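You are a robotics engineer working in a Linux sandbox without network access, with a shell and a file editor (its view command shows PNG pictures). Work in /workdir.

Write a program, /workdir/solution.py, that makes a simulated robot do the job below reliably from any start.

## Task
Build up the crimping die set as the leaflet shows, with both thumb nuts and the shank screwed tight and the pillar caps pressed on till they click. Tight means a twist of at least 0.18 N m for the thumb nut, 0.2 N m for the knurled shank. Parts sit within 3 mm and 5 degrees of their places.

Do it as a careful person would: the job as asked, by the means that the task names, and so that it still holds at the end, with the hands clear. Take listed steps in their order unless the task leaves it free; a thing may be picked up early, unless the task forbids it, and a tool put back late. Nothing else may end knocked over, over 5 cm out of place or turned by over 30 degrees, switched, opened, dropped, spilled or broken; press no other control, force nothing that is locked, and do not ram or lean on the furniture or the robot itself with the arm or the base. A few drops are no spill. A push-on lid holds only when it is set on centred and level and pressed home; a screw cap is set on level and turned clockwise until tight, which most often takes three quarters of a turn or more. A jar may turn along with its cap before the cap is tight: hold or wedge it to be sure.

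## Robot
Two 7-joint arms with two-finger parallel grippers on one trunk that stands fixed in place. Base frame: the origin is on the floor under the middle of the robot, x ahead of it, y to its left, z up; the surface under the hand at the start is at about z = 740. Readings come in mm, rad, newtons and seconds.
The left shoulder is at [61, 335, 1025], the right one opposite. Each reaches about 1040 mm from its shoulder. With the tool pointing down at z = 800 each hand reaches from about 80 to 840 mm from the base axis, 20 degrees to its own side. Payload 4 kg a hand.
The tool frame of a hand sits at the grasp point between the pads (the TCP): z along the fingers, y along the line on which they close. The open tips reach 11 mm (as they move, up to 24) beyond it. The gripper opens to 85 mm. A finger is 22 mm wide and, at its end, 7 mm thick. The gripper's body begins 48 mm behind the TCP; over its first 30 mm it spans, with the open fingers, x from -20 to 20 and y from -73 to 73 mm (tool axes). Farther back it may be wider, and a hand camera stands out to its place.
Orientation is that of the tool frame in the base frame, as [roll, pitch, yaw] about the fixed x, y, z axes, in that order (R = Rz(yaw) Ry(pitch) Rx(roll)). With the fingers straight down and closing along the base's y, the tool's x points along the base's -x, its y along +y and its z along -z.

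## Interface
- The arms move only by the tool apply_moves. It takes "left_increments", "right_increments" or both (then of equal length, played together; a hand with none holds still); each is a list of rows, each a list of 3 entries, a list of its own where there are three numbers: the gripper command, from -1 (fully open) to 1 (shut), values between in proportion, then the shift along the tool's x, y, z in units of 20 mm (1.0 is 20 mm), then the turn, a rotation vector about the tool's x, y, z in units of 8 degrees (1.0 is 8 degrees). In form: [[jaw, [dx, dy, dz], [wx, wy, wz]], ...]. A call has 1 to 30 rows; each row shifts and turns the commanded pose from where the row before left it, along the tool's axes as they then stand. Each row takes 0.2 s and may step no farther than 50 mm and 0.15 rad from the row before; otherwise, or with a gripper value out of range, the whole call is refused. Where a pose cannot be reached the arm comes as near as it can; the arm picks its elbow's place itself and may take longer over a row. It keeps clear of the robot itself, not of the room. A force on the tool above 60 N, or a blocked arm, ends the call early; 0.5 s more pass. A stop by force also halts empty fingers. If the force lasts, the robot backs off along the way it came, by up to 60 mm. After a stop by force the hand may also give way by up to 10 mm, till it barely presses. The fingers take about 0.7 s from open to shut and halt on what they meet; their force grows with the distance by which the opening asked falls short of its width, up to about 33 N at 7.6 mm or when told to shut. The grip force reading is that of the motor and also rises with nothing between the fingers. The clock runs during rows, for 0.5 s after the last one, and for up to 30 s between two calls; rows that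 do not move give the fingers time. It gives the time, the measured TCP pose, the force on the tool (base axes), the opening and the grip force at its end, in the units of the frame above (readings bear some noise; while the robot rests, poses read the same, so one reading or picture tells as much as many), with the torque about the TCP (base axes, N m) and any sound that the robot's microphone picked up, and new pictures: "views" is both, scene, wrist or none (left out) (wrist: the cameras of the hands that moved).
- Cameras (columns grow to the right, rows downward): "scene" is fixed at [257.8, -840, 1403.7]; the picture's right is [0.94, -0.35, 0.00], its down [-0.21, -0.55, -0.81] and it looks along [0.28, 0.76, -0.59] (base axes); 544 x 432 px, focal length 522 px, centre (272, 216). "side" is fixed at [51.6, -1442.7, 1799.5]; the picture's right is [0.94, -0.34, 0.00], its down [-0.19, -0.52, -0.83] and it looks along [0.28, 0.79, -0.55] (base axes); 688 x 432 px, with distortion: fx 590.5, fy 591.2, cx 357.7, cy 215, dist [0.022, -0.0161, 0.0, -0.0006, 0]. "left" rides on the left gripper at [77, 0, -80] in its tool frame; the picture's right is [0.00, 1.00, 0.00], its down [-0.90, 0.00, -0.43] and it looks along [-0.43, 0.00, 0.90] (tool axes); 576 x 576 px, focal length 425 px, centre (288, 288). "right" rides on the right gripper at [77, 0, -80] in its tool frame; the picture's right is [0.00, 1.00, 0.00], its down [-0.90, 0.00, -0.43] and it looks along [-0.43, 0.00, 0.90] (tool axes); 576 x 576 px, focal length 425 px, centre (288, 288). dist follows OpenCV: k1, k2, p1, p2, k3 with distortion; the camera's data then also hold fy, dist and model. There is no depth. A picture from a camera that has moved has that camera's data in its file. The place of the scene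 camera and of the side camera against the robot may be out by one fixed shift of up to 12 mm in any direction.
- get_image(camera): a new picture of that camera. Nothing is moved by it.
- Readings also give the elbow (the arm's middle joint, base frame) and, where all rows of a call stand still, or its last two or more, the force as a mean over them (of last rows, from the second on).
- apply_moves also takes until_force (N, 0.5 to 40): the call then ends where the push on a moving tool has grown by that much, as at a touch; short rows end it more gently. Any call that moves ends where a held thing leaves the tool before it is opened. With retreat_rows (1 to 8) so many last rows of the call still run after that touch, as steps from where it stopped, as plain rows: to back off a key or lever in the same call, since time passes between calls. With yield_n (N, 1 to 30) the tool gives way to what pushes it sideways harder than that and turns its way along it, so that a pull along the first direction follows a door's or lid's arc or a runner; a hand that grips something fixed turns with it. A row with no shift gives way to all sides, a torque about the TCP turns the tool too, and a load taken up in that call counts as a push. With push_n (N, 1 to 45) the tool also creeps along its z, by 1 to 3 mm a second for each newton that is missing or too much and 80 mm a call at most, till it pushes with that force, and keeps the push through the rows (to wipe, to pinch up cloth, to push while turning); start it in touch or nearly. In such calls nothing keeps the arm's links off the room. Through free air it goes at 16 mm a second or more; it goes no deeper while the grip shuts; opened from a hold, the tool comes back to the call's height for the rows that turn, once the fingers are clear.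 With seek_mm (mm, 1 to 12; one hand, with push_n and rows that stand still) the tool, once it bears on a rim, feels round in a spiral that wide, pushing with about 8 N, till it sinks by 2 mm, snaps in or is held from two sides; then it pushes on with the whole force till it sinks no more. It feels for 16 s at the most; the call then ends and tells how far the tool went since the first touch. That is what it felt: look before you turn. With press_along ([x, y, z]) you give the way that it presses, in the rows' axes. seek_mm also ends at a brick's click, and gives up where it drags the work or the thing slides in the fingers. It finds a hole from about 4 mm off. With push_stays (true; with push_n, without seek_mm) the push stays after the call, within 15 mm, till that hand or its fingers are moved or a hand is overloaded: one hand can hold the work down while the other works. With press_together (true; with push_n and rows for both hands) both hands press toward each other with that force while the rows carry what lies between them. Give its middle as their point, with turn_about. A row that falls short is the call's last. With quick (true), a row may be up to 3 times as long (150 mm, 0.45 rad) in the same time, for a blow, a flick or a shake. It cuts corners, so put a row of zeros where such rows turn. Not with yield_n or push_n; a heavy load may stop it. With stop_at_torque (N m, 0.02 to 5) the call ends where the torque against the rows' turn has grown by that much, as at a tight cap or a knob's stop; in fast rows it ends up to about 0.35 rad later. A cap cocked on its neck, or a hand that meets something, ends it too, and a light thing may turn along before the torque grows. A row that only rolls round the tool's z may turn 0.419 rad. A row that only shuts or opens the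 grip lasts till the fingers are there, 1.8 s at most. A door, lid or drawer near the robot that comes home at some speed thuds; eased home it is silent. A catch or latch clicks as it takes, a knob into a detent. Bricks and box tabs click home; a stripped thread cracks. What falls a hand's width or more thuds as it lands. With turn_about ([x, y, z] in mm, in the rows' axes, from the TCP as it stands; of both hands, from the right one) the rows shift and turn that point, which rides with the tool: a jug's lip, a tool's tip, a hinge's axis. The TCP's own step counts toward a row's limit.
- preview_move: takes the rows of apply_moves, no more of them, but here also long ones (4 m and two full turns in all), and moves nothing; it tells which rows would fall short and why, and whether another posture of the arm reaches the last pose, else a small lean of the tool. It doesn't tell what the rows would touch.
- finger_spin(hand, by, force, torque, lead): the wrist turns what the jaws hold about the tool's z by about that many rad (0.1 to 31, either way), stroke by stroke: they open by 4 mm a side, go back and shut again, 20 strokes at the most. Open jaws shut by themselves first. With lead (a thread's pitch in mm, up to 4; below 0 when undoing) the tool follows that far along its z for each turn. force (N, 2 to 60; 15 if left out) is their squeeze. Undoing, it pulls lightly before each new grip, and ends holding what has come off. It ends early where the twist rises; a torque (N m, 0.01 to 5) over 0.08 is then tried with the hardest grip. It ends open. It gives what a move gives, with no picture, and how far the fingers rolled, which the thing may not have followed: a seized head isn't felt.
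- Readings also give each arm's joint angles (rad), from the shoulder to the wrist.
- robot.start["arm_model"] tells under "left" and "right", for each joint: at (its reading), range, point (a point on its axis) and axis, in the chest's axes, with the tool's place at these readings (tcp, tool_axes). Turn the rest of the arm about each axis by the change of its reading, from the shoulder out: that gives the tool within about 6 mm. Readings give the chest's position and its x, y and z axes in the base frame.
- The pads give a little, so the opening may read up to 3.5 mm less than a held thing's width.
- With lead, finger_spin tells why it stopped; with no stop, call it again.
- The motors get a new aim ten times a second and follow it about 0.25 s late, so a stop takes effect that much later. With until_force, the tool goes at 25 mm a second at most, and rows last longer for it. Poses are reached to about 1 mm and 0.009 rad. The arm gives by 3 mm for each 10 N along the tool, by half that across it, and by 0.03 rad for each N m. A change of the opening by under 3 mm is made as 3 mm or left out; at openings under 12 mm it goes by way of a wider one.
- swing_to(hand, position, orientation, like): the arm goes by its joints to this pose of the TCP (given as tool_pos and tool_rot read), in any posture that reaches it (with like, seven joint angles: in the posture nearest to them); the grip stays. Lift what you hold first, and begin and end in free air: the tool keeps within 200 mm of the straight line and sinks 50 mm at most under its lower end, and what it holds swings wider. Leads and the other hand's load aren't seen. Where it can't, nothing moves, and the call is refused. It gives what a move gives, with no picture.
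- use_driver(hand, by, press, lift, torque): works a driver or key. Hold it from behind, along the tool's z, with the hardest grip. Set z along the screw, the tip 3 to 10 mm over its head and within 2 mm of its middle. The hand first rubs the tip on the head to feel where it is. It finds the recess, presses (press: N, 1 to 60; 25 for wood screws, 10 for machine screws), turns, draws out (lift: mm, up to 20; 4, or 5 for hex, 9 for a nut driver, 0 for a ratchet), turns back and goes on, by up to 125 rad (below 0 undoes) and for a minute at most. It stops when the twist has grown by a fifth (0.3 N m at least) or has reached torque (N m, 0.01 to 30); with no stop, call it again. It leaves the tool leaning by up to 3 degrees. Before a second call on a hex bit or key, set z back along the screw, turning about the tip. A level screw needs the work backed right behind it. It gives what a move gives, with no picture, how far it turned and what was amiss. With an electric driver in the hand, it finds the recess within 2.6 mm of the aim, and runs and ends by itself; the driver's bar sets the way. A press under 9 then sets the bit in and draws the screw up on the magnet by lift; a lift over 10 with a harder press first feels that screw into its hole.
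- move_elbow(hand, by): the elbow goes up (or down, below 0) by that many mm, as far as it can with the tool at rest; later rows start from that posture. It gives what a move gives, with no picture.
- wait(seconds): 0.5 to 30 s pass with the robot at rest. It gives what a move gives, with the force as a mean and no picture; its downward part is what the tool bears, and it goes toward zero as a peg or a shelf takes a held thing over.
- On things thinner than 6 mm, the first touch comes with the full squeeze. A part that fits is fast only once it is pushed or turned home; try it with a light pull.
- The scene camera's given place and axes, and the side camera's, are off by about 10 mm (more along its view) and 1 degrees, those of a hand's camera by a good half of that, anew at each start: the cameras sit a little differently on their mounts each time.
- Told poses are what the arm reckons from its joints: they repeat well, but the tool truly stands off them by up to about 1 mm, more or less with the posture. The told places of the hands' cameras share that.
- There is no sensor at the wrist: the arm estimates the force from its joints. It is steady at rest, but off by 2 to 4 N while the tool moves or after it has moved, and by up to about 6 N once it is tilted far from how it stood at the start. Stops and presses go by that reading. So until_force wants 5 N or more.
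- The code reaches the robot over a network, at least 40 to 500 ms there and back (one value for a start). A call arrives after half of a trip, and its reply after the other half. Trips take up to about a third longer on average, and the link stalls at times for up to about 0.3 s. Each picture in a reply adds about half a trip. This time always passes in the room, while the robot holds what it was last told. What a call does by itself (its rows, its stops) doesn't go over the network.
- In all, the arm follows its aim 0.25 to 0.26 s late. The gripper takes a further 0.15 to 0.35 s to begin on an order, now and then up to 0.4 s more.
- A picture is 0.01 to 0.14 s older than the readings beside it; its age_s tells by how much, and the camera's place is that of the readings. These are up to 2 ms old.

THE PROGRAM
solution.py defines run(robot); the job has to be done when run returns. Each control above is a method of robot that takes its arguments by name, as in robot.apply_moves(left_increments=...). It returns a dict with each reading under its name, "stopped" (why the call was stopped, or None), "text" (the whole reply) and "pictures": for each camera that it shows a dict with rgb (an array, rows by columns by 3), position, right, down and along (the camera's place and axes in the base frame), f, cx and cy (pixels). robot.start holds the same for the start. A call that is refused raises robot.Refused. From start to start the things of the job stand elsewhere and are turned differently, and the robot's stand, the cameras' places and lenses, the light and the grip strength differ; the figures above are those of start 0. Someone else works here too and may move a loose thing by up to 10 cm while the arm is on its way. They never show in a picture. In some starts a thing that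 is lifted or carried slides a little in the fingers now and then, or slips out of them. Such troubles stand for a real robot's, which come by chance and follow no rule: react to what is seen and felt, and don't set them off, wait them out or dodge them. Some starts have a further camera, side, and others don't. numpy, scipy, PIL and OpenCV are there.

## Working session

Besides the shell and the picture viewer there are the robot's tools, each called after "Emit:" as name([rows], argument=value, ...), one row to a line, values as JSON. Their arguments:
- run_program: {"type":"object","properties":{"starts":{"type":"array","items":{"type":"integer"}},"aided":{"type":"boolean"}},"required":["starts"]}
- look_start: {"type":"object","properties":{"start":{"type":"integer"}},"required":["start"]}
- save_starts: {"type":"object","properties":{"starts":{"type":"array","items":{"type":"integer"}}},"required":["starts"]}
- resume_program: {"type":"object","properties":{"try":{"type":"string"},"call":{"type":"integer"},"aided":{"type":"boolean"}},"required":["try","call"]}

Start 0 reads:
clock: 0.0
left_tool_pos: [432.4, 157.2, 1123.2]
left_tool_rot: [-3.141, 0.0, -3.14]
left_force: [0.0, 0.0, 0.0]
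left_torque: [0.0, 0.0, 0.0]
left_width: 85.1
left_grip_force: 0.0
left_joint angles: [0.106, 0.262, -0.449, 1.333, 0.113, 1.571, 2.599]
left_elbow: [166.1, 325.0, 1432.0]
right_tool_pos: [424.8, -176.4, 1108.6]
right_tool_rot: [3.14, 0.002, -3.141]
right_force: [0.0, 0.0, 0.0]
right_torque: [0.0, 0.0, 0.0]
right_width: 85.1
right_grip_force: 0.1
right_joint angles: [-0.23, 0.291, -0.859, 1.417, 0.218, 1.529, 2.525]
right_elbow: [172.3, -364.0, 1429.0]
chest position: [0.1, -0.2, 1024.8]
chest axes: [[1.0, 0.0004, 0.0], [-0.0004, 1.0, 0.0], [0.0, 0.0, 1.0]]
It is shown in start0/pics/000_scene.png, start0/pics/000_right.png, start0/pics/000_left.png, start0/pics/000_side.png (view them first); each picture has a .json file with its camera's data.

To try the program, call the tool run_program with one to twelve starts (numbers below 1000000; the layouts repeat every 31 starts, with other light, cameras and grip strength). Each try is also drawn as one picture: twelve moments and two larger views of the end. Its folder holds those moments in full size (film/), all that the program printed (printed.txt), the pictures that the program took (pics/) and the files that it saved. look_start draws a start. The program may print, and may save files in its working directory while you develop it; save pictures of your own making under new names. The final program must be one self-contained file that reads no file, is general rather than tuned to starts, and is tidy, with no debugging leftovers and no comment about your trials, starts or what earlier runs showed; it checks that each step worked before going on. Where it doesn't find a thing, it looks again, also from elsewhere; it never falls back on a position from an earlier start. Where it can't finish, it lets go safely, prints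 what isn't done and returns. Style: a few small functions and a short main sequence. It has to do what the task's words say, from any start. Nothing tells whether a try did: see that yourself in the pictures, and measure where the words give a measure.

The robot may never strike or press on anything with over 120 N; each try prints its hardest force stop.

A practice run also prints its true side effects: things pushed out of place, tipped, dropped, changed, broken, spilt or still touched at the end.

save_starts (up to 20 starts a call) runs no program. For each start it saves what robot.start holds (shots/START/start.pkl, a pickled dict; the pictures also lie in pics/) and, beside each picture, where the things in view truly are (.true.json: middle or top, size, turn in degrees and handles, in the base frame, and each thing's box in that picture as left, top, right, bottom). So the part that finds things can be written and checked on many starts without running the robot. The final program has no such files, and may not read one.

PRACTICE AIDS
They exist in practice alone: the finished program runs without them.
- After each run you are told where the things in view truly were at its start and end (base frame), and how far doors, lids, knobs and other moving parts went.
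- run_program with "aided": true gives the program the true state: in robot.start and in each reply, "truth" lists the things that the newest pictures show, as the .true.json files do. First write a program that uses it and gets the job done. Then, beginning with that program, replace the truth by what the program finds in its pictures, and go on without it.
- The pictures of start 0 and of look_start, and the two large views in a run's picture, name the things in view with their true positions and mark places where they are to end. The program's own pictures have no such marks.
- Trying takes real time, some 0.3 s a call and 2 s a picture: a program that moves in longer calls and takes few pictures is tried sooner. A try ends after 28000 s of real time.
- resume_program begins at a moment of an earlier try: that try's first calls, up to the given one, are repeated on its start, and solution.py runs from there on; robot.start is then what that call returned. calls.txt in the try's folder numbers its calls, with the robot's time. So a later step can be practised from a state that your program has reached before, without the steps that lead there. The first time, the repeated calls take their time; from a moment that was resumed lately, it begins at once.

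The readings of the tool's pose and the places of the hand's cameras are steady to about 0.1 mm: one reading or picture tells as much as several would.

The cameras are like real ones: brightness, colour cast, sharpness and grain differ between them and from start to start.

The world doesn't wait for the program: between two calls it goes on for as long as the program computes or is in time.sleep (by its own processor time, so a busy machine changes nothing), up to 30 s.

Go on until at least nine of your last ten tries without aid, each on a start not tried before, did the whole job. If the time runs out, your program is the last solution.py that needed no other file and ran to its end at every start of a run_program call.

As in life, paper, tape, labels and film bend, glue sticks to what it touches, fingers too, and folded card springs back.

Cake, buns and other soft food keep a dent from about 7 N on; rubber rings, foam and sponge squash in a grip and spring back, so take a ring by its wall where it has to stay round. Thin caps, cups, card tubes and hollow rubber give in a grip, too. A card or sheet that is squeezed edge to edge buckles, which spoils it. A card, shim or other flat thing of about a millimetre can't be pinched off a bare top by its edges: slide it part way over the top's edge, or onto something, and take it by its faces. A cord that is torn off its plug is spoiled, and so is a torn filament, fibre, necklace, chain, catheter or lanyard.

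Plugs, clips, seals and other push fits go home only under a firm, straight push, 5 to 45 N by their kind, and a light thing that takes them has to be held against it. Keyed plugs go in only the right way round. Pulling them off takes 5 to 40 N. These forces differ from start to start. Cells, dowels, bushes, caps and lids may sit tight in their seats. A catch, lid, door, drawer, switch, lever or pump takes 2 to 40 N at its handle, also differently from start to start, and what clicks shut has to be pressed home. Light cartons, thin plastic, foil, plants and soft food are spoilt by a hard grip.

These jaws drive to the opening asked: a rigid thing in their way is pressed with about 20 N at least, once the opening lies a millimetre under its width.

```bash
cd /workdir && ls -laR . | head -50 && for f in start0/pics/*.json; do echo $f; cat $f; echo; done; nproc; free -g; python3 -V; pip list 2>/dev/null
```

```text
.:
total 16
drwxr-xr-x  4 agent agent 4096 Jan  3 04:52 .
drwxr-xr-x 22 root  root  4096 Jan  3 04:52 ..
drwxr-xr-x  2 agent agent 4096 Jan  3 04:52 pics
drwxr-xr-x  3 agent agent 4096 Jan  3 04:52 start0

./pics:
total 8
drwxr-xr-x 2 agent agent 4096 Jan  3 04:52 .
drwxr-xr-x 4 agent agent 4096 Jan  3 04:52 ..

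./start0:
total 12
drwxr-xr-x 3 agent agent 4096 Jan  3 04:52 .
drwxr-xr-x 4 agent agent 4096 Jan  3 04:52 ..
drwxr-xr-x 2 agent agent 4096 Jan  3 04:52 pics

./start0/pics:
total 1596
drwxr-xr-x 2 agent agent   4096 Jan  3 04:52 .
drwxr-xr-x 3 agent agent   4096 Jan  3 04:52 ..
-rw-r--r-- 1 agent agent    192 Jan  1  1970 000_left.json
-rw-r--r-- 1 agent agent 396233 Jan  1  1970 000_left.png
-rw-r--r-- 1 agent agent    193 Jan  1  1970 000_right.json
-rw-r--r-- 1 agent agent 416056 Jan  1  1970 000_right.png
-rw-r--r-- 1 agent agent    195 Jan  1  1970 000_scene.json
-rw-r--r-- 1 agent agent 368233 Jan  1  1970 000_scene.png
-rw-r--r-- 1 agent agent    270 Jan  1  1970 000_side.json
-rw-r--r-- 1 agent agent 425857 Jan  1  1970 000_side.png
start0/pics/000_left.json
{"position": [354.4, 156.5, 1203.6], "right": [-0.0023, 1.0, 0.0002], "down": [0.9028, 0.0021, 0.4299], "along": [0.4299, 0.0012, -0.9028], "f": 424.9, "cx": 288.0, "cy": 288.0, "age_s": 0.03}
start0/pics/000_right.json
{"position": [347.7, -177.3, 1188.3], "right": [-0.0016, 1.0, 0.002], "down": [0.9021, 0.0006, 0.4315], "along": [0.4315, 0.0025, -0.9021], "f": 424.9, "cx": 288.0, "cy": 288.0, "age_s": 0.023}
start0/pics/000_scene.json
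{"position": [257.8, -840.0, 1403.7], "right": [0.9374, -0.3482, 0.0], "down": [-0.2057, -0.5537, -0.8069], "along": [0.2809, 0.7564, -0.5907], "f": 522.5, "cx": 272.0, "cy": 216.0, "age_s": 0.1}
start0/pics/000_side.json
{"position": [51.6, -1442.7, 1799.5], "right": [0.9408, -0.339, 0.0], "down": [-0.1868, -0.5184, -0.8345], "along": [0.2829, 0.785, -0.5511], "f": 590.5, "cx": 357.7, "cy": 215.0, "fy": 591.2, "dist": [0.022, -0.0161, 0.0, -0.0006, 0], "model": "radial", "age_s": 0.076}
2
               total        used        free      shared  buff/cache   available
Mem:               3           0           3           0           0           3
Swap:              0           0           0
Python 3.13.15
```

View /workdir/start0/pics/000_scene.png

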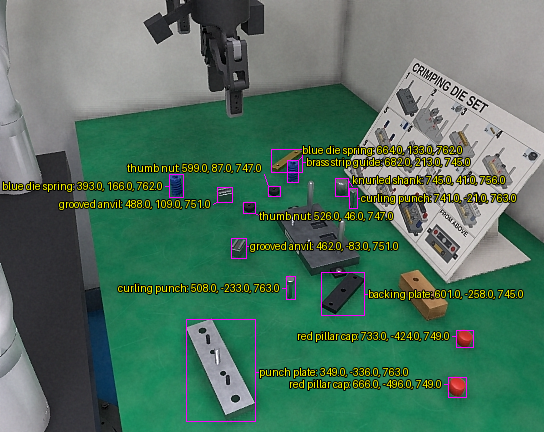

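View /workdir/start0/pics/000_right.png

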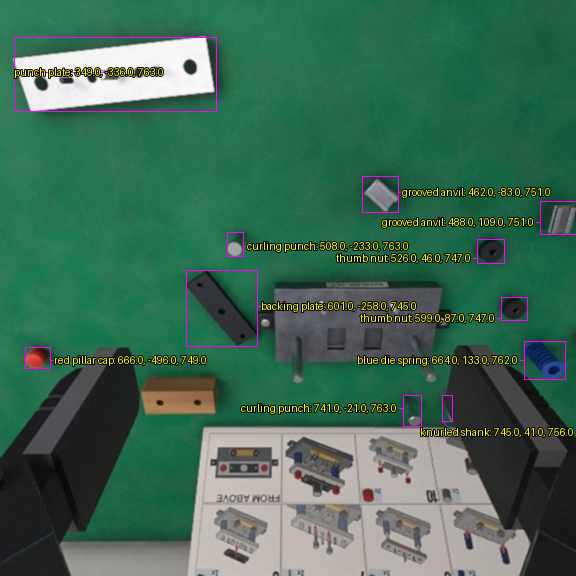

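View /workdir/start0/pics/000_left.png

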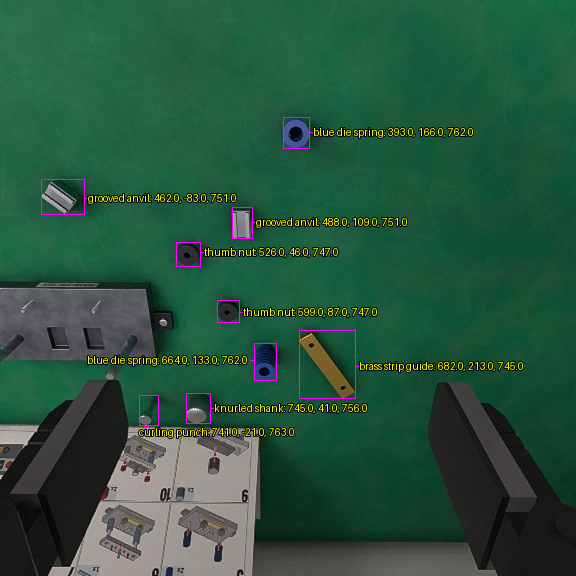

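View /workdir/start0/pics/000_side.png

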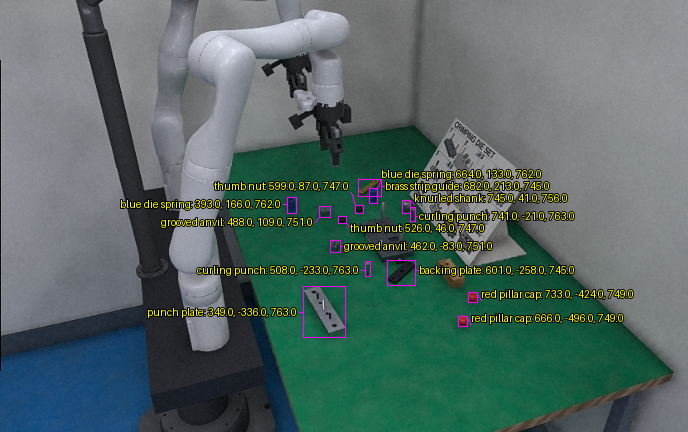

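Emit:
save_starts(starts=[0,1,2,3,4,5,6,7,8,9,10,11,12,13,14,15,16,17,18,19])

```text
shots/0: start.pkl, pics/000_scene.true.json, pics/000_right.true.json, pics/000_left.true.json, pics/000_side.true.json
shots/1: start.pkl, pics/000_scene.true.json, pics/000_right.true.json, pics/000_left.true.json, pics/000_side.true.json
shots/2: start.pkl, pics/000_scene.true.json, pics/000_right.true.json, pics/000_left.true.json, pics/000_side.true.json
shots/3: start.pkl, pics/000_scene.true.json, pics/000_right.true.json, pics/000_left.true.json, pics/000_side.true.json
shots/4: start.pkl, pics/000_scene.true.json, pics/000_right.true.json, pics/000_left.true.json, pics/000_side.true.json
shots/5: start.pkl, pics/000_scene.true.json, pics/000_right.true.json, pics/000_left.true.json, pics/000_side.true.json
shots/6: start.pkl, pics/000_scene.true.json, pics/000_right.true.json, pics/000_left.true.json, pics/000_side.true.json
shots/7: start.pkl, pics/000_scene.true.json, pics/000_right.true.json, pics/000_left.true.json, pics/000_side.true.json
shots/8: start.pkl, pics/000_scene.true.json, pics/000_right.true.json, pics/000_left.true.json, pics/000_side.true.json
shots/9: start.pkl, pics/000_scene.true.json, pics/000_right.true.json, pics/000_left.true.json, pics/000_side.true.json
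shots/10: start.pkl, pics/000_scene.true.json, pics/000_right.true.json, pics/000_left.true.json, pics/000_side.true.json
shots/11: start.pkl, pics/000_scene.true.json, pics/000_right.true.json, pics/000_left.true.json, pics/000_side.true.json
shots/12: start.pkl, pics/000_scene.true.json, pics/000_right.true.json, pics/000_left.true.json, pics/000_side.true.json
shots/13: start.pkl, pics/000_scene.true.json, pics/000_right.true.json, pics/000_left.true.json, pics/000_side.true.json
shots/14: start.pkl, pics/000_scene.true.json, pics/000_right.true.json, pics/000_left.true.json, pics/000_side.true.json
shots/15: start.pkl, pics/000_scene.true.json, pics/000_right.true.json, pics/000_left.true.json, pics/000_side.true.json
shots/16: start.pkl, pics/000_scene.true.json, pics/000_right.true.json, pics/000_left.true.json, pics/000_side.true.json
shots/17: start.pkl, pics/000_scene.true.json, pics/000_right.true.json, pics/000_left.true.json, pics/000_side.true.json
shots/18: start.pkl, pics/000_scene.true.json, pics/000_right.true.json, pics/000_left.true.json, pics/000_side.true.json
shots/19: start.pkl, pics/000_scene.true.json, pics/000_right.true.json, pics/000_left.true.json, pics/000_side.true.json
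```

Emit:
save_starts(starts=[20,21,22,23,24,25,26,27,28,29,30])

```text
shots/20: start.pkl, pics/000_scene.true.json, pics/000_right.true.json, pics/000_left.true.json, pics/000_side.true.json
shots/21: start.pkl, pics/000_scene.true.json, pics/000_right.true.json, pics/000_left.true.json, pics/000_side.true.json
shots/22: start.pkl, pics/000_scene.true.json, pics/000_right.true.json, pics/000_left.true.json, pics/000_side.true.json
shots/23: start.pkl, pics/000_scene.true.json, pics/000_right.true.json, pics/000_left.true.json, pics/000_side.true.json
shots/24: start.pkl, pics/000_scene.true.json, pics/000_right.true.json, pics/000_left.true.json, pics/000_side.true.json
shots/25: start.pkl, pics/000_scene.true.json, pics/000_right.true.json, pics/000_left.true.json, pics/000_side.true.json
shots/26: start.pkl, pics/000_scene.true.json, pics/000_right.true.json, pics/000_left.true.json, pics/000_side.true.json
shots/27: start.pkl, pics/000_scene.true.json, pics/000_right.true.json, pics/000_left.true.json, pics/000_side.true.json
shots/28: start.pkl, pics/000_scene.true.json, pics/000_right.true.json, pics/000_left.true.json, pics/000_side.true.json
shots/29: start.pkl, pics/000_scene.true.json, pics/000_right.true.json, pics/000_left.true.json, pics/000_side.true.json
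shots/30: start.pkl, pics/000_scene.true.json, pics/000_right.true.json, pics/000_left.true.json, pics/000_side.true.json
```

```bash
cd /workdir && ls -R shots/0; cat shots/0/pics/000_scene.true.json; echo; python3 -c "
import pickle
d=pickle.load(open('shots/0/start.pkl','rb'))
for k,v in d.items():
    if k=='pictures':
        for c,p in v.items(): print(c,{a:(b if a!='rgb' else b.shape) for a,b in p.items()})
    else: print(k,repr(v))
import numpy,scipy,cv2,PIL;print(numpy.__version__,scipy.__version__,cv2.__version__,PIL.__version__)
"; python3 -c "import torch" ; python3 -c "import sklearn"; python3 -c "import matplotlib"; which gcc g++ cc
```

```text
shots/0:
pics
start.pkl

shots/0/pics:
000_left.json
000_left.png
000_left.true.json
000_right.json
000_right.png
000_right.true.json
000_scene.json
000_scene.png
000_scene.true.json
000_side.json
000_side.png
000_side.true.json
{"time_s": 0.0, "things": [{"name": "brass strip guide", "centre": [682.0, 213.0, 745.0], "size": [110.0, 20.0, 10.0], "yaw": 34.0, "tilt": 0, "foot_top_z": [740.0, 750.0], "box": [271, 149, 302, 172]}, {"name": "punch plate", "centre": [349.0, -336.0, 763.0], "size": [176.0, 44.0, 46.0], "yaw": -85.0, "tilt": 0, "foot_top_z": [740.0, 786.0], "box": [186, 319, 255, 421]}, {"name": "backing plate", "centre": [601.0, -258.0, 745.0], "size": [100.0, 30.0, 10.0], "yaw": 33.0, "tilt": 0, "foot_top_z": [740.0, 750.0], "box": [321, 272, 364, 315]}, {"name": "grooved anvil", "centre": [462.0, -83.0, 751.0], "size": [20.0, 30.0, 23.0], "yaw": -41.0, "tilt": 0, "foot_top_z": [740.0, 763.0], "box": [231, 238, 246, 258]}, {"name": "blue die spring", "centre": [393.0, 166.0, 762.0], "size": [25.0, 25.0, 45.0], "yaw": 107.0, "tilt": 0, "foot_top_z": [740.0, 785.0], "box": [169, 174, 183, 197]}, {"name":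 "curling punch", "centre": [741.0, -21.0, 763.0], "size": [15.0, 15.0, 46.0], "yaw": 37.0, "tilt": 0, "foot_top_z": [740.0, 786.0], "box": [349, 188, 357, 208]}, {"name": "grooved anvil", "centre": [488.0, 109.0, 751.0], "size": [20.0, 30.0, 23.0], "yaw": -89.0, "tilt": 0, "foot_top_z": [740.0, 763.0], "box": [217, 187, 232, 202]}, {"name": "blue die spring", "centre": [664.0, 133.0, 762.0], "size": [25.0, 25.0, 45.0], "yaw": 46.0, "tilt": 0, "foot_top_z": [740.0, 785.0], "box": [287, 160, 298, 182]}, {"name": "curling punch", "centre": [508.0, -233.0, 763.0], "size": [15.0, 15.0, 46.0], "yaw": 78.0, "tilt": 0, "foot_top_z": [740.0, 786.0], "box": [286, 276, 295, 299]}, {"name": "thumb nut", "centre": [526.0, 46.0, 747.0], "size": [26.0, 26.0, 15.0], "yaw": -179.0, "tilt": 0, "foot_top_z": [740.0, 755.0], "box": [243, 202, 255, 213]}, {"name": "red pillar cap", "centre": [733.0, -424.0, 749.0], "size": [22.0, 22.0, 18.0], "yaw": 164.0, "tilt": 0, "foot_top_z": [740.0, 758.0], "box": [456, 330, 473, 347]}, {"name": "thumb nut", "centre": [599.0, 87.0, 747.0], "size": [26.0, 26.0, 15.0], "yaw": 149.0, "tilt": 0, "foot_top_z": [740.0, 755.0], "box": [268, 186, 280, 196]}, {"name": "red pillar cap", "centre": [666.0, -496.0, 749.0], "size": [22.0, 22.0, 18.0], "yaw": 20.0, "tilt": 0, "foot_top_z": [740.0, 758.0], "box": [448, 377, 466, 397]}, {"name": "knurled shank", "centre": [745.0, 41.0, 756.0], "size": [27.0, 27.0, 32.0], "yaw": -154.0, "tilt": 0, "foot_top_z": [740.0, 772.0], "box": [335, 178, 348, 196]}]}
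stopped None
text 'clock: 0.0\nleft_tool_pos: [432.4, 157.2, 1123.2]\nleft_tool_rot: [-3.141, 0.0, -3.14]\nleft_force: [0.0, 0.0, 0.0]\nleft_torque: [0.0, 0.0, 0.0]\nleft_width: 85.1\nleft_grip_force: 0.0\nleft_joint angles: [0.106, 0.262, -0.449, 1.333, 0.113, 1.571, 2.599]\nleft_elbow: [166.1, 325.0, 1432.0]\nright_tool_pos: [424.8, -176.4, 1108.6]\nright_tool_rot: [3.14, 0.002, -3.141]\nright_force: [0.0, 0.0, 0.0]\nright_torque: [0.0, 0.0, 0.0]\nright_width: 85.1\nright_grip_force: 0.1\nright_joint angles: [-0.23, 0.291, -0.859, 1.417, 0.218, 1.529, 2.525]\nright_elbow: [172.3, -364.0, 1429.0]\nchest position: [0.1, -0.2, 1024.8]\nchest axes: [[1.0, 0.0004, 0.0], [-0.0004, 1.0, 0.0], [0.0, 0.0, 1.0]]'
clock 0.0
left_tool_pos [432.4, 157.2, 1123.2]
left_tool_rot [-3.141, 0.0, -3.14]
left_force [0.0, 0.0, 0.0]
left_torque [0.0, 0.0, 0.0]
left_width 85.1
left_grip_force 0.0
left_joint angles [0.106, 0.262, -0.449, 1.333, 0.113, 1.571, 2.599]
left_elbow [166.1, 325.0, 1432.0]
right_tool_pos [424.8, -176.4, 1108.6]
right_tool_rot [3.14, 0.002, -3.141]
right_force [0.0, 0.0, 0.0]
right_torque [0.0, 0.0, 0.0]
right_width 85.1
right_grip_force 0.1
right_joint angles [-0.23, 0.291, -0.859, 1.417, 0.218, 1.529, 2.525]
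right_elbow [172.3, -364.0, 1429.0]
chest position [0.1, -0.2, 1024.8]
chest axes [[1.0, 0.0004, 0.0], [-0.0004, 1.0, 0.0], [0.0, 0.0, 1.0]]
scene {'position': array([ 257.8, -840. , 1403.7]), 'right': array([ 0.9374, -0.3482,  0.    ]), 'down': array([-0.2057, -0.5537, -0.8069]), 'along': array([ 0.2809,  0.7564, -0.5907]), 'f': 522.5, 'cx': 272.0, 'cy': 216.0, 'age_s': 0.1, 'rgb': (432, 544, 3)}
right {'position': array([ 347.7, -177.3, 1188.3]), 'right': array([-0.0016,  1.    ,  0.002 ]), 'down': array([9.021e-01, 6.000e-04, 4.315e-01]), 'along': array([ 0.4315,  0.0025, -0.9021]), 'f': 424.9, 'cx': 288.0, 'cy': 288.0, 'age_s': 0.023, 'rgb': (576, 576, 3)}
left {'position': array([ 354.4,  156.5, 1203.6]), 'right': array([-2.3e-03,  1.0e+00,  2.0e-04]), 'down': array([0.9028, 0.0021, 0.4299]), 'along': array([ 0.4299,  0.0012, -0.9028]), 'f': 424.9, 'cx': 288.0, 'cy': 288.0, 'age_s': 0.03, 'rgb': (576, 576, 3)}
side {'position': array([   51.6, -1442.7,  1799.5]), 'right': array([ 0.9408, -0.339 ,  0.    ]), 'down': array([-0.1868, -0.5184, -0.8345]), 'along': array([ 0.2829,  0.785 , -0.5511]), 'f': 590.5, 'cx': 357.7, 'cy': 215.0, 'fy': 591.2, 'dist': array([ 0.022 , -0.0161,  0.    , -0.0006,  0.    ]), 'model': 'radial', 'age_s': 0.076, 'rgb': (432, 688, 3)}
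arm_model {'left': {'at': [0.10681, 0.26215, -0.4482, 1.33326, 0.11275, 1.57115, 2.59897], 'range': [[-3.05433, 3.05433], [-2.19911, 2.19911], [-3.05433, 3.05433], [0.03491, 2.53073], [-3.05433, 3.05433], [-2.04204, 2.04204], [-3.05433, 3.05433]], 'point': [[60.0, 330.0, -128.4], [60.6, 335.3, 0.0], [115.5, 335.9, 203.2], [166.4, 324.6, 407.1], [341.8, 211.8, 407.9], [432.5, 157.0, 407.9], [432.4, 156.9, 240.4]], 'axis': [[0.0, 0.0, -1.0], [0.1066, 0.9943, 0.0], [0.2577, -0.0276, 0.9658], [0.5122, 0.8515, -0.1123], [0.8569, -0.5155, 0.0002], [0.5155, 0.8569, 0.0002], [-0.0001, 0.0002, -1.0]], 'slides': [False, False, False, False, False, False, False], 'tcp': [432.3, 156.9, 98.4], 'tool_axes': [[-1.0, -0.001, 0.0001], [-0.001, 1.0, 0.0002], [-0.0001, 0.0002, -1.0]]}, 'right': {'at': [-0.22986, 0.2913, -0.85818, 1.41721, 0.21852, 1.52891, 2.52636], 'range': [[-3.05433, 3.05433], [-2.19911, 2.19911], [-3.05433, 3.05433], [0.03491, 2.53073], [-3.05433, 3.05433], [-2.04204, 2.04204], [-3.05433, 3.05433]], 'point': [[60.0, -330.0, -128.4], [58.8, -335.2, 0.0], [116.2, -355.2, 201.5], [171.5, -363.9, 404.4], [338.0, -238.5, 397.6], [424.3, -177.2, 393.5], [424.5, -176.7, 226.0]], 'axis': [[0.0, 0.0, 1.0], [0.2278, 0.9737, 0.0], [-0.2797, 0.0654, -0.9579], [-0.5567, 0.8018, 0.2174], [-0.8158, -0.577, 0.0391], [-0.5775, 0.8164, 0.0007], [-0.0019, -0.0022, 1.0]], 'slides': [False, False, False, False, False, False, False], 'tcp': [424.8, -176.4, 84.0], 'tool_axes': [[-1.0, -0.0003, -0.0019], [-0.0003, 1.0, 0.0022], [0.0019, 0.0022, -1.0]]}}
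2.3.5 1.16.1 4.12.0 12.3.0Traceback (most recent call last):
  File "<string>", line 1, in <module>
    import torch
ModuleNotFoundError: No module named 'torch'
Traceback (most recent call last):
  File "<string>", line 1, in <module>
    import sklearn
ModuleNotFoundError: No module named 'sklearn'
Traceback (most recent call last):
  File "<string>", line 1, in <module>
    import matplotlib
ModuleNotFoundError: No module named 'matplotlib'
which: no gcc in (/usr/local/sbin:/usr/local/bin:/usr/sbin:/usr/bin:/sbin:/bin)
which: no g++ in (/usr/local/sbin:/usr/local/bin:/usr/sbin:/usr/bin:/sbin:/bin)
which: no cc in (/usr/local/sbin:/usr/local/bin:/usr/sbin:/usr/bin:/sbin:/bin)
```

```bash
cd /workdir && mkdir -p dev && cat > dev/truths.py <<'E'
import json,glob,pickle
def truth(s):
    T={}
    for f in glob.glob(f'/workdir/shots/{s}/pics/*.true.json'):
        for t in json.load(open(f))['things']:
            T[(t['name'],tuple(t['centre']))]=t
    return [T[k] for k in sorted(T)]
if __name__=='__main__':
    for s in range(31):
        d=pickle.load(open(f'/workdir/shots/{s}/start.pkl','rb'))
        print('==',s,d['left_tool_pos'],d['right_tool_pos'],d['chest position'],list(d['pictures']), d['pictures']['scene']['position'], [ (round(p['f']),p['rgb'].shape[:2], 'dist' in p) for p in d['pictures'].values()])
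        T=truth(s)
        print('  ',len(T),'; '.join(f"{t['name'].split()[-1] if 'plate' not in t['name'] else t['name'][:4]+'P'} {[int(c) for c in t['centre']]} {int(t['yaw'])}" for t in T))
    S={}
    for s in range(31):
        for t in truth(s): S.setdefault(t['name'],set()).add((tuple(t['size']),t['tilt'], tuple(k for k in t)))
    for k in S: print(k,S[k])
E
python3 dev/truths.py
```

```text
== 0 [432.4, 157.2, 1123.2] [424.8, -176.4, 1108.6] [0.1, -0.2, 1024.8] ['scene', 'right', 'left', 'side'] [ 257.8 -840.  1403.7] [(522, (432, 544), False), (425, (576, 576), False), (425, (576, 576), False), (590, (432, 688), True)]
   14 backP [601, -258, 745] 33; spring [393, 166, 762] 107; spring [664, 133, 762] 46; guide [682, 213, 745] 34; punch [508, -233, 763] 78; punch [741, -21, 763] 37; anvil [462, -83, 751] -41; anvil [488, 109, 751] -89; shank [745, 41, 756] -154; puncP [349, -336, 763] -85; cap [666, -496, 749] 20; cap [733, -424, 749] 164; nut [526, 46, 747] -179; nut [599, 87, 747] 149
== 1 [470.6, 271.8, 1069.4] [433.9, -154.3, 1107.6] [0.2, 0.1, 1024.9] ['scene', 'right', 'left', 'side'] [ 226.6 -816.4 1422.9] [(537, (432, 544), False), (425, (576, 576), False), (425, (576, 576), False), (590, (432, 688), True)]
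   14 backP [564, -222, 745] 60; spring [480, 207, 762] 70; spring [777, 116, 762] -104; guide [621, 277, 745] 130; punch [534, -78, 763] -148; punch [756, -283, 763] -155; anvil [543, 387, 751] 174; anvil [708, 10, 751] -153; shank [724, 120, 756] -118; puncP [667, -435, 763] 74; cap [459, -71, 749] -148; cap [569, -334, 749] 80; nut [487, -15, 747] -16; nut [688, 451, 747] 167
== 2 [435.1, 149.4, 1071.5] [484.7, -245.7, 1021.2] [-0.1, 0.1, 1024.9] ['scene', 'right', 'left', 'side'] [ 852.8 -540.5 1640.3] [(500, (432, 544), False), (425, (576, 576), False), (425, (576, 576), False), (384, (432, 688), True)]
   14 backP [560, -161, 745] 129; spring [534, 246, 762] 39; spring [759, 177, 762] -36; guide [869, 274, 745] -10; punch [402, -295, 763] 77; punch [448, -248, 763] -62; anvil [441, -155, 751] 107; anvil [520, 31, 751] 30; shank [645, 262, 756] -77; puncP [733, -26, 763] -113; cap [571, -323, 749] -7; cap [667, -287, 749] 60; nut [463, 96, 747] 110; nut [672, 210, 747] -69
== 3 [449.7, 304.6, 1108.5] [454.9, -60.1, 1019.7] [-0.2, 0.1, 1024.7] ['scene', 'right', 'left', 'side'] [ 196.6 -755.5 1676.4] [(594, (432, 544), False), (425, (576, 576), False), (425, (576, 576), False), (590, (432, 688), True)]
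   14 backP [588, -148, 745] -11; spring [520, 106, 762] -109; spring [708, 218, 762] -170; guide [529, 15, 745] 97; punch [673, 156, 763] -156; punch [752, -155, 763] 40; anvil [554, 302, 751] -145; anvil [831, 410, 751] 75; shank [615, 253, 756] -150; puncP [403, 159, 763] 106; cap [432, -52, 749] 134; cap [594, -71, 749] 45; nut [551, 245, 747] -60; nut [730, 391, 747] -47
== 4 [442.3, 315.5, 1106.4] [454.9, -66.3, 1113.5] [0.1, -0.1, 1024.7] ['scene', 'right', 'left', 'side'] [ 683.  -485.2 1715.3] [(443, (432, 544), False), (425, (576, 576), False), (425, (576, 576), False), (590, (432, 688), True)]
   14 backP [786, -282, 745] 37; spring [513, 271, 762] -7; spring [524, 323, 762] 32; guide [412, 235, 745] -18; punch [561, -89, 763] 178; punch [612, -124, 763] -111; anvil [553, 214, 751] -79; anvil [713, 325, 751] 102; shank [428, 92, 756] 87; puncP [742, -34, 763] -65; cap [462, -61, 749] -103; cap [672, -314, 749] 48; nut [720, 107, 747] 24; nut [731, 380, 747] 19
== 5 [425.6, 174.5, 1112.9] [511.7, -181.7, 1041.6] [-0.1, -0.1, 1024.7] ['scene', 'right', 'left', 'side'] [  145.3 -1056.1  1635.5] [(594, (432, 544), False), (425, (576, 576), False), (425, (576, 576), False), (412, (432, 688), True)]
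   14 backP [540, -404, 745] -2; spring [438, 21, 762] -164; spring [489, -73, 762] -65; guide [727, 136, 745] -26; punch [527, -123, 763] 79; punch [736, 17, 763] -75; anvil [478, -127, 751] -50; anvil [627, 199, 751] -94; shank [704, 263, 756] -106; puncP [504, -254, 763] 60; cap [632, -344, 749] -42; cap [703, -451, 749] -173; nut [637, 265, 747] 43; nut [772, 333, 747] 52
== 6 [497.6, 381.7, 1058.8] [375.2, -23.0, 1126.8] [0.0, 0.0, 1024.8] ['scene', 'right', 'left', 'side'] [ 180.5 -596.1 1658.1] [(477, (432, 544), False), (425, (576, 576), False), (425, (576, 576), False), (382, (432, 688), True)]
   14 backP [696, -433, 745] -151; spring [342, 373, 762] 78; spring [741, 41, 762] -178; guide [709, 317, 745] -4; punch [476, -116, 763] -64; punch [526, -372, 763] 117; anvil [652, 218, 751] 167; anvil [676, 391, 751] 119; shank [407, 183, 756] -120; puncP [383, -258, 763] -163; cap [520, 29, 749] 129; cap [712, -41, 749] 40; nut [449, 241, 747] -67; nut [540, 196, 747] -124
== 7 [471.9, 269.0, 1026.9] [441.0, -130.8, 1074.4] [-0.0, -0.0, 1024.9] ['scene', 'right', 'left', 'side'] [ 128.7 -683.8 1478.2] [(594, (432, 544), False), (425, (576, 576), False), (425, (576, 576), False), (556, (432, 688), True)]
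   14 backP [470, -117, 745] -167; spring [575, 147, 762] -143; spring [747, 200, 762] -23; guide [706, 327, 745] 89; punch [643, -192, 763] 25; punch [753, -258, 763] -149; anvil [409, 85, 751] -85; anvil [578, 390, 751] -159; shank [431, 25, 756] 43; puncP [529, -300, 763] 83; cap [436, -175, 749] -44; cap [730, -390, 749] 110; nut [442, 244, 747] 79; nut [507, 20, 747] -44
== 8 [443.0, 314.3, 1049.6] [375.2, -23.1, 1126.0] [0.0, -0.1, 1024.7] ['scene', 'right', 'left', 'side'] [ 251.7 -563.3 1596. ] [(478, (432, 544), False), (425, (576, 576), False), (425, (576, 576), False), (590, (432, 688), True)]
   14 backP [403, 25, 745] -41; spring [529, 334, 762] -10; spring [737, 66, 762] -146; guide [723, 275, 745] -86; punch [653, -218, 763] -112; punch [656, -103, 763] -1; anvil [535, 234, 751] 72; anvil [542, 420, 751] 152; shank [734, 152, 756] -110; puncP [788, -324, 763] 165; cap [549, -129, 749] -103; cap [716, 3, 749] 139; nut [611, 366, 747] 108; nut [621, 261, 747] 124
== 9 [392.7, 238.5, 1107.8] [527.5, -131.6, 1029.7] [0.1, -0.1, 1024.8] ['scene', 'right', 'left', 'side'] [ 213.  -752.  1438.1] [(531, (432, 544), False), (425, (576, 576), False), (425, (576, 576), False), (530, (432, 688), True)]
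   15 backP [710, -128, 745] 81; spring [514, 53, 762] 80; spring [748, 14, 762] 15; guide [674, 200, 745] -71; leaflet [917, -104, 873] -86; punch [464, -36, 763] 111; punch [733, -33, 763] -124; anvil [412, 100, 751] 103; anvil [680, 83, 751] -155; shank [503, 197, 756] 176; puncP [603, -321, 763] 49; cap [428, -346, 749] -165; cap [669, -442, 749] 114; nut [385, 255, 747] -165; nut [552, 285, 747] 74
== 10 [430.5, 160.0, 1115.3] [501.4, -211.6, 1025.0] [-0.0, 0.0, 1025.1] ['scene', 'right', 'left', 'side'] [  283.4 -1202.5  1601.7] [(594, (432, 544), False), (425, (576, 576), False), (425, (576, 576), False), (484, (432, 688), True)]
   14 backP [566, -243, 745] 112; spring [806, 308, 762] -12; spring [835, 93, 762] 132; guide [630, 101, 745] 86; punch [609, -111, 763] -158; punch [686, -299, 763] -80; anvil [443, -46, 751] -104; anvil [785, 229, 751] 172; shank [686, 252, 756] 27; puncP [650, -466, 763] 137; cap [552, -340, 749] 139; cap [628, -252, 749] 91; nut [528, 164, 747] -119; nut [563, -1, 747] -14
== 11 [415.9, 196.7, 1113.1] [412.9, -200.8, 1085.7] [-0.1, -0.3, 1024.9] ['scene', 'right', 'left', 'side'] [ 179.9 -880.9 1405.9] [(512, (432, 544), False), (425, (576, 576), False), (425, (576, 576), False), (590, (432, 688), True)]
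   14 backP [371, -144, 745] -129; spring [621, 177, 762] -85; spring [652, 120, 762] 152; guide [532, 197, 745] 12; punch [597, -215, 763] -47; punch [612, -352, 763] -16; anvil [689, 247, 751] -70; anvil [716, -44, 751] -79; shank [588, 302, 756] -163; puncP [695, -499, 763] -35; cap [662, -273, 749] 31; cap [668, -212, 749] -164; nut [545, 145, 747] 100; nut [693, 61, 747] -77
== 12 [459.9, 290.8, 1019.2] [374.1, -41.4, 1104.0] [0.1, -0.1, 1024.7] ['scene', 'right', 'left', 'side'] [  145.9 -1022.3  1685. ] [(594, (432, 544), False), (425, (576, 576), False), (425, (576, 576), False), (590, (432, 688), True)]
   14 backP [508, -373, 745] -123; spring [690, 30, 762] 45; spring [725, 427, 762] 15; guide [311, 291, 745] 75; punch [625, -321, 763] 32; punch [649, -114, 763] -56; anvil [464, 297, 751] -100; anvil [488, 41, 751] 122; shank [670, 227, 756] 144; puncP [491, -161, 763] 46; cap [621, -178, 749] 112; cap [701, -78, 749] 120; nut [526, 92, 747] -48; nut [764, 256, 747] -41
== 13 [449.1, 306.7, 1085.4] [447.9, -104.4, 1040.0] [0.0, -0.2, 1024.8] ['scene', 'right', 'left', 'side'] [ 263.9 -654.7 1410.7] [(530, (432, 544), False), (425, (576, 576), False), (425, (576, 576), False), (590, (432, 688), True)]
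   14 backP [644, -202, 745] -44; spring [427, 380, 762] 79; spring [816, 350, 762] 66; guide [622, 194, 745] 18; punch [609, -340, 763] -166; punch [752, 17, 763] 55; anvil [511, 36, 751] 4; anvil [563, 262, 751] 135; shank [406, 153, 756] 131; puncP [481, -95, 763] -129; cap [551, -255, 749] -91; cap [832, -170, 749] -58; nut [623, 277, 747] 174; nut [737, 134, 747] 123
== 14 [496.3, 222.1, 1044.1] [444.9, -115.8, 1125.7] [0.0, -0.1, 1024.9] ['scene', 'right', 'left', 'side'] [ 292.8 -839.9 1453.3] [(515, (432, 544), False), (425, (576, 576), False), (425, (576, 576), False), (417, (432, 688), True)]
   14 backP [474, -22, 745] 36; spring [465, 236, 762] 35; spring [709, 7, 762] -35; guide [535, 82, 745] 6; punch [446, -100, 763] -15; punch [703, -51, 763] 7; anvil [438, 124, 751] 24; anvil [755, 126, 751] 81; shank [736, 283, 756] -47; puncP [706, -419, 763] 25; cap [520, -310, 749] 174; cap [747, -69, 749] -87; nut [570, 136, 747] 60; nut [610, 344, 747] 41
== 15 [494.4, 225.1, 1066.7] [490.8, -233.5, 1038.7] [0.1, 0.0, 1024.8] ['scene', 'right', 'left', 'side'] [ 326.8 -860.2 1373.3] [(497, (432, 544), False), (425, (576, 576), False), (425, (576, 576), False), (544, (432, 688), True)]
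   14 backP [587, -325, 745] 130; spring [477, 274, 762] -169; spring [511, 215, 762] -115; guide [581, 36, 745] -5; punch [723, -202, 763] 17; punch [751, -99, 763] -1; anvil [517, -36, 751] 88; anvil [631, 144, 751] 49; shank [402, 34, 756] -125; puncP [471, -242, 763] -110; cap [665, -509, 749] -84; cap [744, -421, 749] -169; nut [671, 207, 747] -65; nut [714, 146, 747] -160
== 16 [402.6, 221.8, 1098.1] [426.6, -171.3, 1112.8] [0.0, 0.0, 1025.0] ['scene', 'right', 'left', 'side'] [ -30.6 -871.7 1711.7] [(594, (432, 544), False), (425, (576, 576), False), (425, (576, 576), False), (590, (432, 688), True)]
   14 backP [902, -349, 745] 135; spring [598, 399, 762] -25; spring [691, 103, 762] 87; guide [574, 116, 745] 143; punch [690, -207, 763] -88; punch [827, -179, 763] 93; anvil [518, -101, 751] -176; anvil [741, 223, 751] 138; shank [617, 250, 756] -28; puncP [526, -172, 763] 2; cap [567, -447, 749] -11; cap [740, -166, 749] 31; nut [500, -4, 747] -94; nut [857, 317, 747] 110
== 17 [499.3, 214.5, 1053.6] [421.7, -183.2, 1082.1] [0.0, -0.1, 1024.8] ['scene', 'right', 'left', 'side'] [ 177.9 -749.  1524.2] [(521, (432, 544), False), (425, (576, 576), False), (425, (576, 576), False), (427, (432, 688), True)]
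   14 backP [785, -397, 745] 85; spring [514, 136, 762] 44; spring [722, 4, 762] -13; guide [770, -126, 745] 80; punch [437, -137, 763] -66; punch [713, -130, 763] 92; anvil [414, 53, 751] -178; anvil [709, 271, 751] -74; shank [577, 231, 756] -81; puncP [425, -252, 763] -87; cap [531, -429, 749] -100; cap [638, -275, 749] 62; nut [514, 411, 747] 77; nut [576, 112, 747] 60
== 18 [430.0, 332.1, 1084.6] [374.4, -37.7, 1100.5] [0.2, 0.0, 1024.7] ['scene', 'right', 'left', 'side'] [ -68.6 -890.  1610.1] [(594, (432, 544), False), (425, (576, 576), False), (425, (576, 576), False), (423, (432, 688), True)]
   14 backP [717, -183, 745] -122; spring [604, 208, 762] 61; spring [809, 122, 762] 20; guide [471, 300, 745] 31; punch [790, -420, 763] 8; punch [819, -36, 763] -32; anvil [618, 137, 751] -106; anvil [729, 452, 751] 11; shank [730, 201, 756] -80; puncP [557, 22, 763] -32; cap [590, -213, 749] -145; cap [726, -324, 749] 5; nut [578, 369, 747] 126; nut [662, 187, 747] -40
== 19 [412.6, 202.3, 1116.8] [500.4, -210.8, 1053.4] [0.1, -0.0, 1024.8] ['scene', 'right', 'left', 'side'] [ 163.4 -799.7 1433.2] [(571, (432, 544), False), (425, (576, 576), False), (425, (576, 576), False), (482, (432, 688), True)]
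   15 backP [478, -159, 745] 15; spring [722, -7, 762] 118; spring [897, 128, 762] 65; guide [603, 368, 745] 65; leaflet [892, -179, 873] -80; punch [668, -295, 763] 145; punch [674, -259, 763] 95; anvil [627, 122, 751] 43; anvil [714, -126, 751] -174; shank [409, 315, 756] 147; puncP [534, -327, 763] 33; cap [527, -101, 749] 31; cap [728, -539, 749] 3; nut [463, -47, 747] 143; nut [751, 77, 747] 19
== 20 [512.1, 361.9, 1067.4] [440.9, -130.8, 1043.1] [0.0, -0.1, 1024.9] ['scene', 'right', 'left', 'side'] [ 831.9 -501.3 1623.7] [(384, (432, 544), False), (425, (576, 576), False), (425, (576, 576), False), (590, (432, 688), True)]
   14 backP [748, -107, 745] 151; spring [580, 149, 762] -108; spring [724, 14, 762] 162; guide [658, 252, 745] -128; punch [498, 25, 763] -2; punch [653, -340, 763] 75; anvil [542, 82, 751] -152; anvil [631, 169, 751] 78; shank [745, 327, 756] 86; puncP [439, -218, 763] -14; cap [741, -358, 749] -167; cap [778, -231, 749] -53; nut [582, 427, 747] -39; nut [637, 111, 747] -74
== 21 [408.0, 212.0, 1126.6] [506.0, -198.8, 1037.1] [-0.2, -0.0, 1024.8] ['scene', 'right', 'left', 'side'] [ 377.5 -738.7 1370.8] [(488, (432, 544), False), (425, (576, 576), False), (425, (576, 576), False), (511, (432, 688), True)]
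   14 backP [452, 68, 745] 135; spring [516, 431, 762] -58; spring [529, 164, 762] 94; guide [741, 157, 745] -172; punch [771, -35, 763] -91; punch [883, -211, 763] -171; anvil [624, -107, 751] -11; anvil [686, 337, 751] 104; shank [554, 245, 756] 148; puncP [496, -147, 763] -170; cap [494, -296, 749] 88; cap [671, -379, 749] -40; nut [394, 268, 747] 120; nut [491, 211, 747] -72
== 22 [435.8, 146.9, 1117.6] [424.7, -175.4, 1113.4] [-0.1, 0.0, 1024.4] ['scene', 'right', 'left', 'side'] [ 123.2 -815.  1408.7] [(504, (432, 544), False), (425, (576, 576), False), (425, (576, 576), False), (590, (432, 688), True)]
   14 backP [742, -87, 745] 43; spring [516, -65, 762] -151; spring [537, 86, 762] 46; guide [426, -28, 745] 55; punch [484, -185, 763] -17; punch [599, -377, 763] 51; anvil [626, 95, 751] 46; anvil [715, 32, 751] -21; shank [403, 351, 756] 167; puncP [670, -469, 763] -15; cap [492, -341, 749] -46; cap [667, -379, 749] 170; nut [481, 133, 747] 144; nut [515, 330, 747] -135
== 23 [531.6, 296.4, 1018.9] [505.8, -198.4, 1026.4] [-0.1, 0.0, 1024.6] ['scene', 'right', 'left', 'side'] [ 417.4 -956.  1438.1] [(524, (432, 544), False), (425, (576, 576), False), (425, (576, 576), False), (590, (432, 688), True)]
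   14 backP [586, -265, 745] -45; spring [628, 354, 762] 147; spring [754, -208, 762] -8; guide [778, -2, 745] -84; punch [588, -446, 763] 46; punch [677, -308, 763] -37; anvil [481, 110, 751] -44; anvil [653, 163, 751] -156; shank [620, 250, 756] 60; puncP [725, -527, 763] -30; cap [482, -93, 749] -173; cap [722, -275, 749] 76; nut [525, -16, 747] -174; nut [747, 161, 747] 177
== 24 [466.9, 278.6, 1032.4] [509.0, -189.8, 1040.0] [-0.1, -0.0, 1024.9] ['scene', 'right', 'left', 'side'] [ 797.8  476.3 1663.4] [(472, (432, 544), False), (425, (576, 576), False), (425, (576, 576), False), (464, (432, 688), True)]
   14 backP [465, -248, 745] -38; spring [677, 53, 762] -47; spring [752, 72, 762] -107; guide [455, 214, 745] 31; punch [653, -361, 763] 9; punch [767, -133, 763] 152; anvil [664, 119, 751] 80; anvil [863, 169, 751] 160; shank [690, 219, 756] -23; puncP [521, -30, 763] 90; cap [520, -356, 749] 58; cap [667, -315, 749] 56; nut [450, 115, 747] 112; nut [595, 397, 747] 107
== 25 [399.7, 227.5, 1111.2] [439.8, -133.4, 1115.5] [-0.0, -0.0, 1024.8] ['scene', 'right', 'left', 'side'] [ 591.2 -799.5 1832.2] [(594, (432, 544), False), (425, (576, 576), False), (425, (576, 576), False), (590, (432, 688), True)]
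   14 backP [601, -82, 745] -107; spring [571, 310, 762] -35; spring [646, 454, 762] 37; guide [707, 121, 745] -94; punch [620, -196, 763] 148; punch [748, -102, 763] 52; anvil [513, 136, 751] 120; anvil [760, 192, 751] -15; shank [514, 537, 756] -107; puncP [490, -25, 763] -68; cap [526, -156, 749] -81; cap [830, -230, 749] 123; nut [472, 204, 747] 76; nut [491, 407, 747] -143
== 26 [455.4, 389.9, 1074.6] [447.0, -105.3, 1120.0] [-0.1, -0.0, 1024.8] ['scene', 'right', 'left', 'side'] [ 229.5 -574.3 1487.4] [(545, (432, 544), False), (425, (576, 576), False), (425, (576, 576), False), (468, (432, 688), True)]
   14 backP [804, -54, 745] -58; spring [518, 362, 762] -98; spring [648, 268, 762] -136; guide [416, 483, 745] 158; punch [487, 9, 763] 37; punch [765, -255, 763] 69; anvil [521, 148, 751] 41; anvil [772, 155, 751] 142; shank [539, 237, 756] 78; puncP [426, -144, 763] -20; cap [567, -58, 749] -114; cap [707, -94, 749] -58; nut [733, 277, 747] -76; nut [810, 341, 747] 169
== 27 [404.5, 218.8, 1102.7] [536.0, -87.3, 1022.5] [0.0, 0.1, 1024.9] ['scene', 'right', 'left', 'side'] [ 783.4 -729.2 1577. ] [(407, (432, 544), False), (425, (576, 576), False), (425, (576, 576), False), (590, (432, 688), True)]
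   15 backP [491, -76, 745] 92; spring [411, 49, 762] 112; spring [733, -155, 762] -161; guide [668, 281, 745] -154; leaflet [923, 38, 873] -91; punch [549, -365, 763] 108; punch [766, -212, 763] -121; anvil [695, 90, 751] -129; anvil [822, 343, 751] -57; shank [507, 263, 756] 67; puncP [542, -239, 763] 104; cap [618, -213, 749] -37; cap [838, -453, 749] 90; nut [557, 119, 747] 169; nut [713, 399, 747] -118
== 28 [476.4, 261.3, 1084.8] [446.7, -109.0, 1108.6] [0.2, -0.1, 1024.8] ['scene', 'right', 'left', 'side'] [ 923.4  451.8 1642. ] [(471, (432, 544), False), (425, (576, 576), False), (425, (576, 576), False), (590, (432, 688), True)]
   14 backP [603, -218, 745] 25; spring [750, 274, 762] 180; spring [788, 317, 762] -111; guide [759, 134, 745] 92; punch [499, -220, 763] 69; punch [727, -79, 763] 63; anvil [554, 355, 751] 118; anvil [709, -148, 751] -52; shank [728, 373, 756] 55; puncP [445, 21, 763] -32; cap [675, -389, 749] 74; cap [793, -127, 749] -71; nut [579, 309, 747] -87; nut [795, 27, 747] -120
== 29 [418.6, 190.3, 1107.2] [472.0, -269.3, 1049.3] [0.1, 0.0, 1024.8] ['scene', 'right', 'left', 'side'] [ 670.2 -721.5 1701.3] [(400, (432, 544), False), (425, (576, 576), False), (425, (576, 576), False), (590, (432, 688), True)]
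   14 backP [721, -158, 745] 62; spring [471, 174, 762] -98; spring [711, -13, 762] 39; guide [438, -85, 745] 172; punch [594, -410, 763] 123; punch [738, -248, 763] -42; anvil [480, -26, 751] 14; anvil [721, 239, 751] 146; shank [716, 130, 756] -120; puncP [478, -548, 763] 90; cap [448, -252, 749] 42; cap [535, -360, 749] -79; nut [583, 170, 747] -30; nut [816, 61, 747] 169
== 30 [494.6, 564.6, 1044.4] [376.2, -22.0, 1024.0] [0.1, -0.0, 1024.7] ['scene', 'right', 'left', 'side'] [ 172.5 -648.4 1482. ] [(587, (432, 544), False), (425, (576, 576), False), (425, (576, 576), False), (416, (432, 688), True)]
   14 backP [587, -178, 745] 76; spring [493, 90, 762] -147; spring [772, 125, 762] 70; guide [497, 204, 745] -97; punch [671, 12, 763] -37; punch [818, -294, 763] 25; anvil [617, 362, 751] 94; anvil [659, 447, 751] -108; shank [746, 216, 756] 33; puncP [412, -100, 763] 166; cap [631, -268, 749] 132; cap [764, -9, 749] 44; nut [387, 285, 747] -135; nut [753, 330, 747] 43
backing plate {((100.0, 30.0, 10.0), 0, ('name', 'centre', 'size', 'yaw', 'tilt', 'foot_top_z', 'box')), ((100.0, 30.0, 10.0), 0, ('name', 'centre', 'size', 'yaw', 'tilt', 'foot_top_z'))}
blue die spring {((25.0, 25.0, 45.0), 0, ('name', 'centre', 'size', 'yaw', 'tilt', 'foot_top_z', 'box')), ((25.0, 25.0, 45.0), 0, ('name', 'centre', 'size', 'yaw', 'tilt', 'foot_top_z'))}
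brass strip guide {((110.0, 20.0, 10.0), 0, ('name', 'centre', 'size', 'yaw', 'tilt', 'foot_top_z')), ((110.0, 20.0, 10.0), 0, ('name', 'centre', 'size', 'yaw', 'tilt', 'foot_top_z', 'box'))}
curling punch {((15.0, 15.0, 46.0), 0, ('name', 'centre', 'size', 'yaw', 'tilt', 'foot_top_z', 'box')), ((15.0, 15.0, 46.0), 0, ('name', 'centre', 'size', 'yaw', 'tilt', 'foot_top_z'))}
grooved anvil {((20.0, 30.0, 23.0), 0, ('name', 'centre', 'size', 'yaw', 'tilt', 'foot_top_z')), ((20.0, 30.0, 23.0), 0, ('name', 'centre', 'size', 'yaw', 'tilt', 'foot_top_z', 'box'))}
knurled shank {((27.0, 27.0, 32.0), 0, ('name', 'centre', 'size', 'yaw', 'tilt', 'foot_top_z')), ((27.0, 27.0, 32.0), 0, ('name', 'centre', 'size', 'yaw', 'tilt', 'foot_top_z', 'box'))}
punch plate {((176.0, 44.0, 46.0), 0, ('name', 'centre', 'size', 'yaw', 'tilt', 'foot_top_z')), ((176.0, 44.0, 46.0), 0, ('name', 'centre', 'size', 'yaw', 'tilt', 'foot_top_z', 'box'))}
red pillar cap {((22.0, 22.0, 18.0), 0, ('name', 'centre', 'size', 'yaw', 'tilt', 'foot_top_z')), ((22.0, 22.0, 18.0), 0, ('name', 'centre', 'size', 'yaw', 'tilt', 'foot_top_z', 'box'))}
thumb nut {((26.0, 26.0, 15.0), 0, ('name', 'centre', 'size', 'yaw', 'tilt', 'foot_top_z', 'box')), ((26.0, 26.0, 15.0), 0, ('name', 'centre', 'size', 'yaw', 'tilt', 'foot_top_z'))}
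crimping die set leaflet {((420.0, 193.0, 265.0), 0, ('name', 'centre', 'size', 'yaw', 'tilt', 'foot_top_z', 'box'))}
```

```bash
cd /workdir && python3 -c "
import cv2,numpy as np
ims=[cv2.resize(cv2.imread(f'shots/{s}/pics/000_scene.png'),(544,432)) for s in range(12)]
cv2.imwrite('dev/m.png',np.vstack([np.hstack(ims[i*3:i*3+3]) for i in range(4)]))
"
```

```text
(no output)
```

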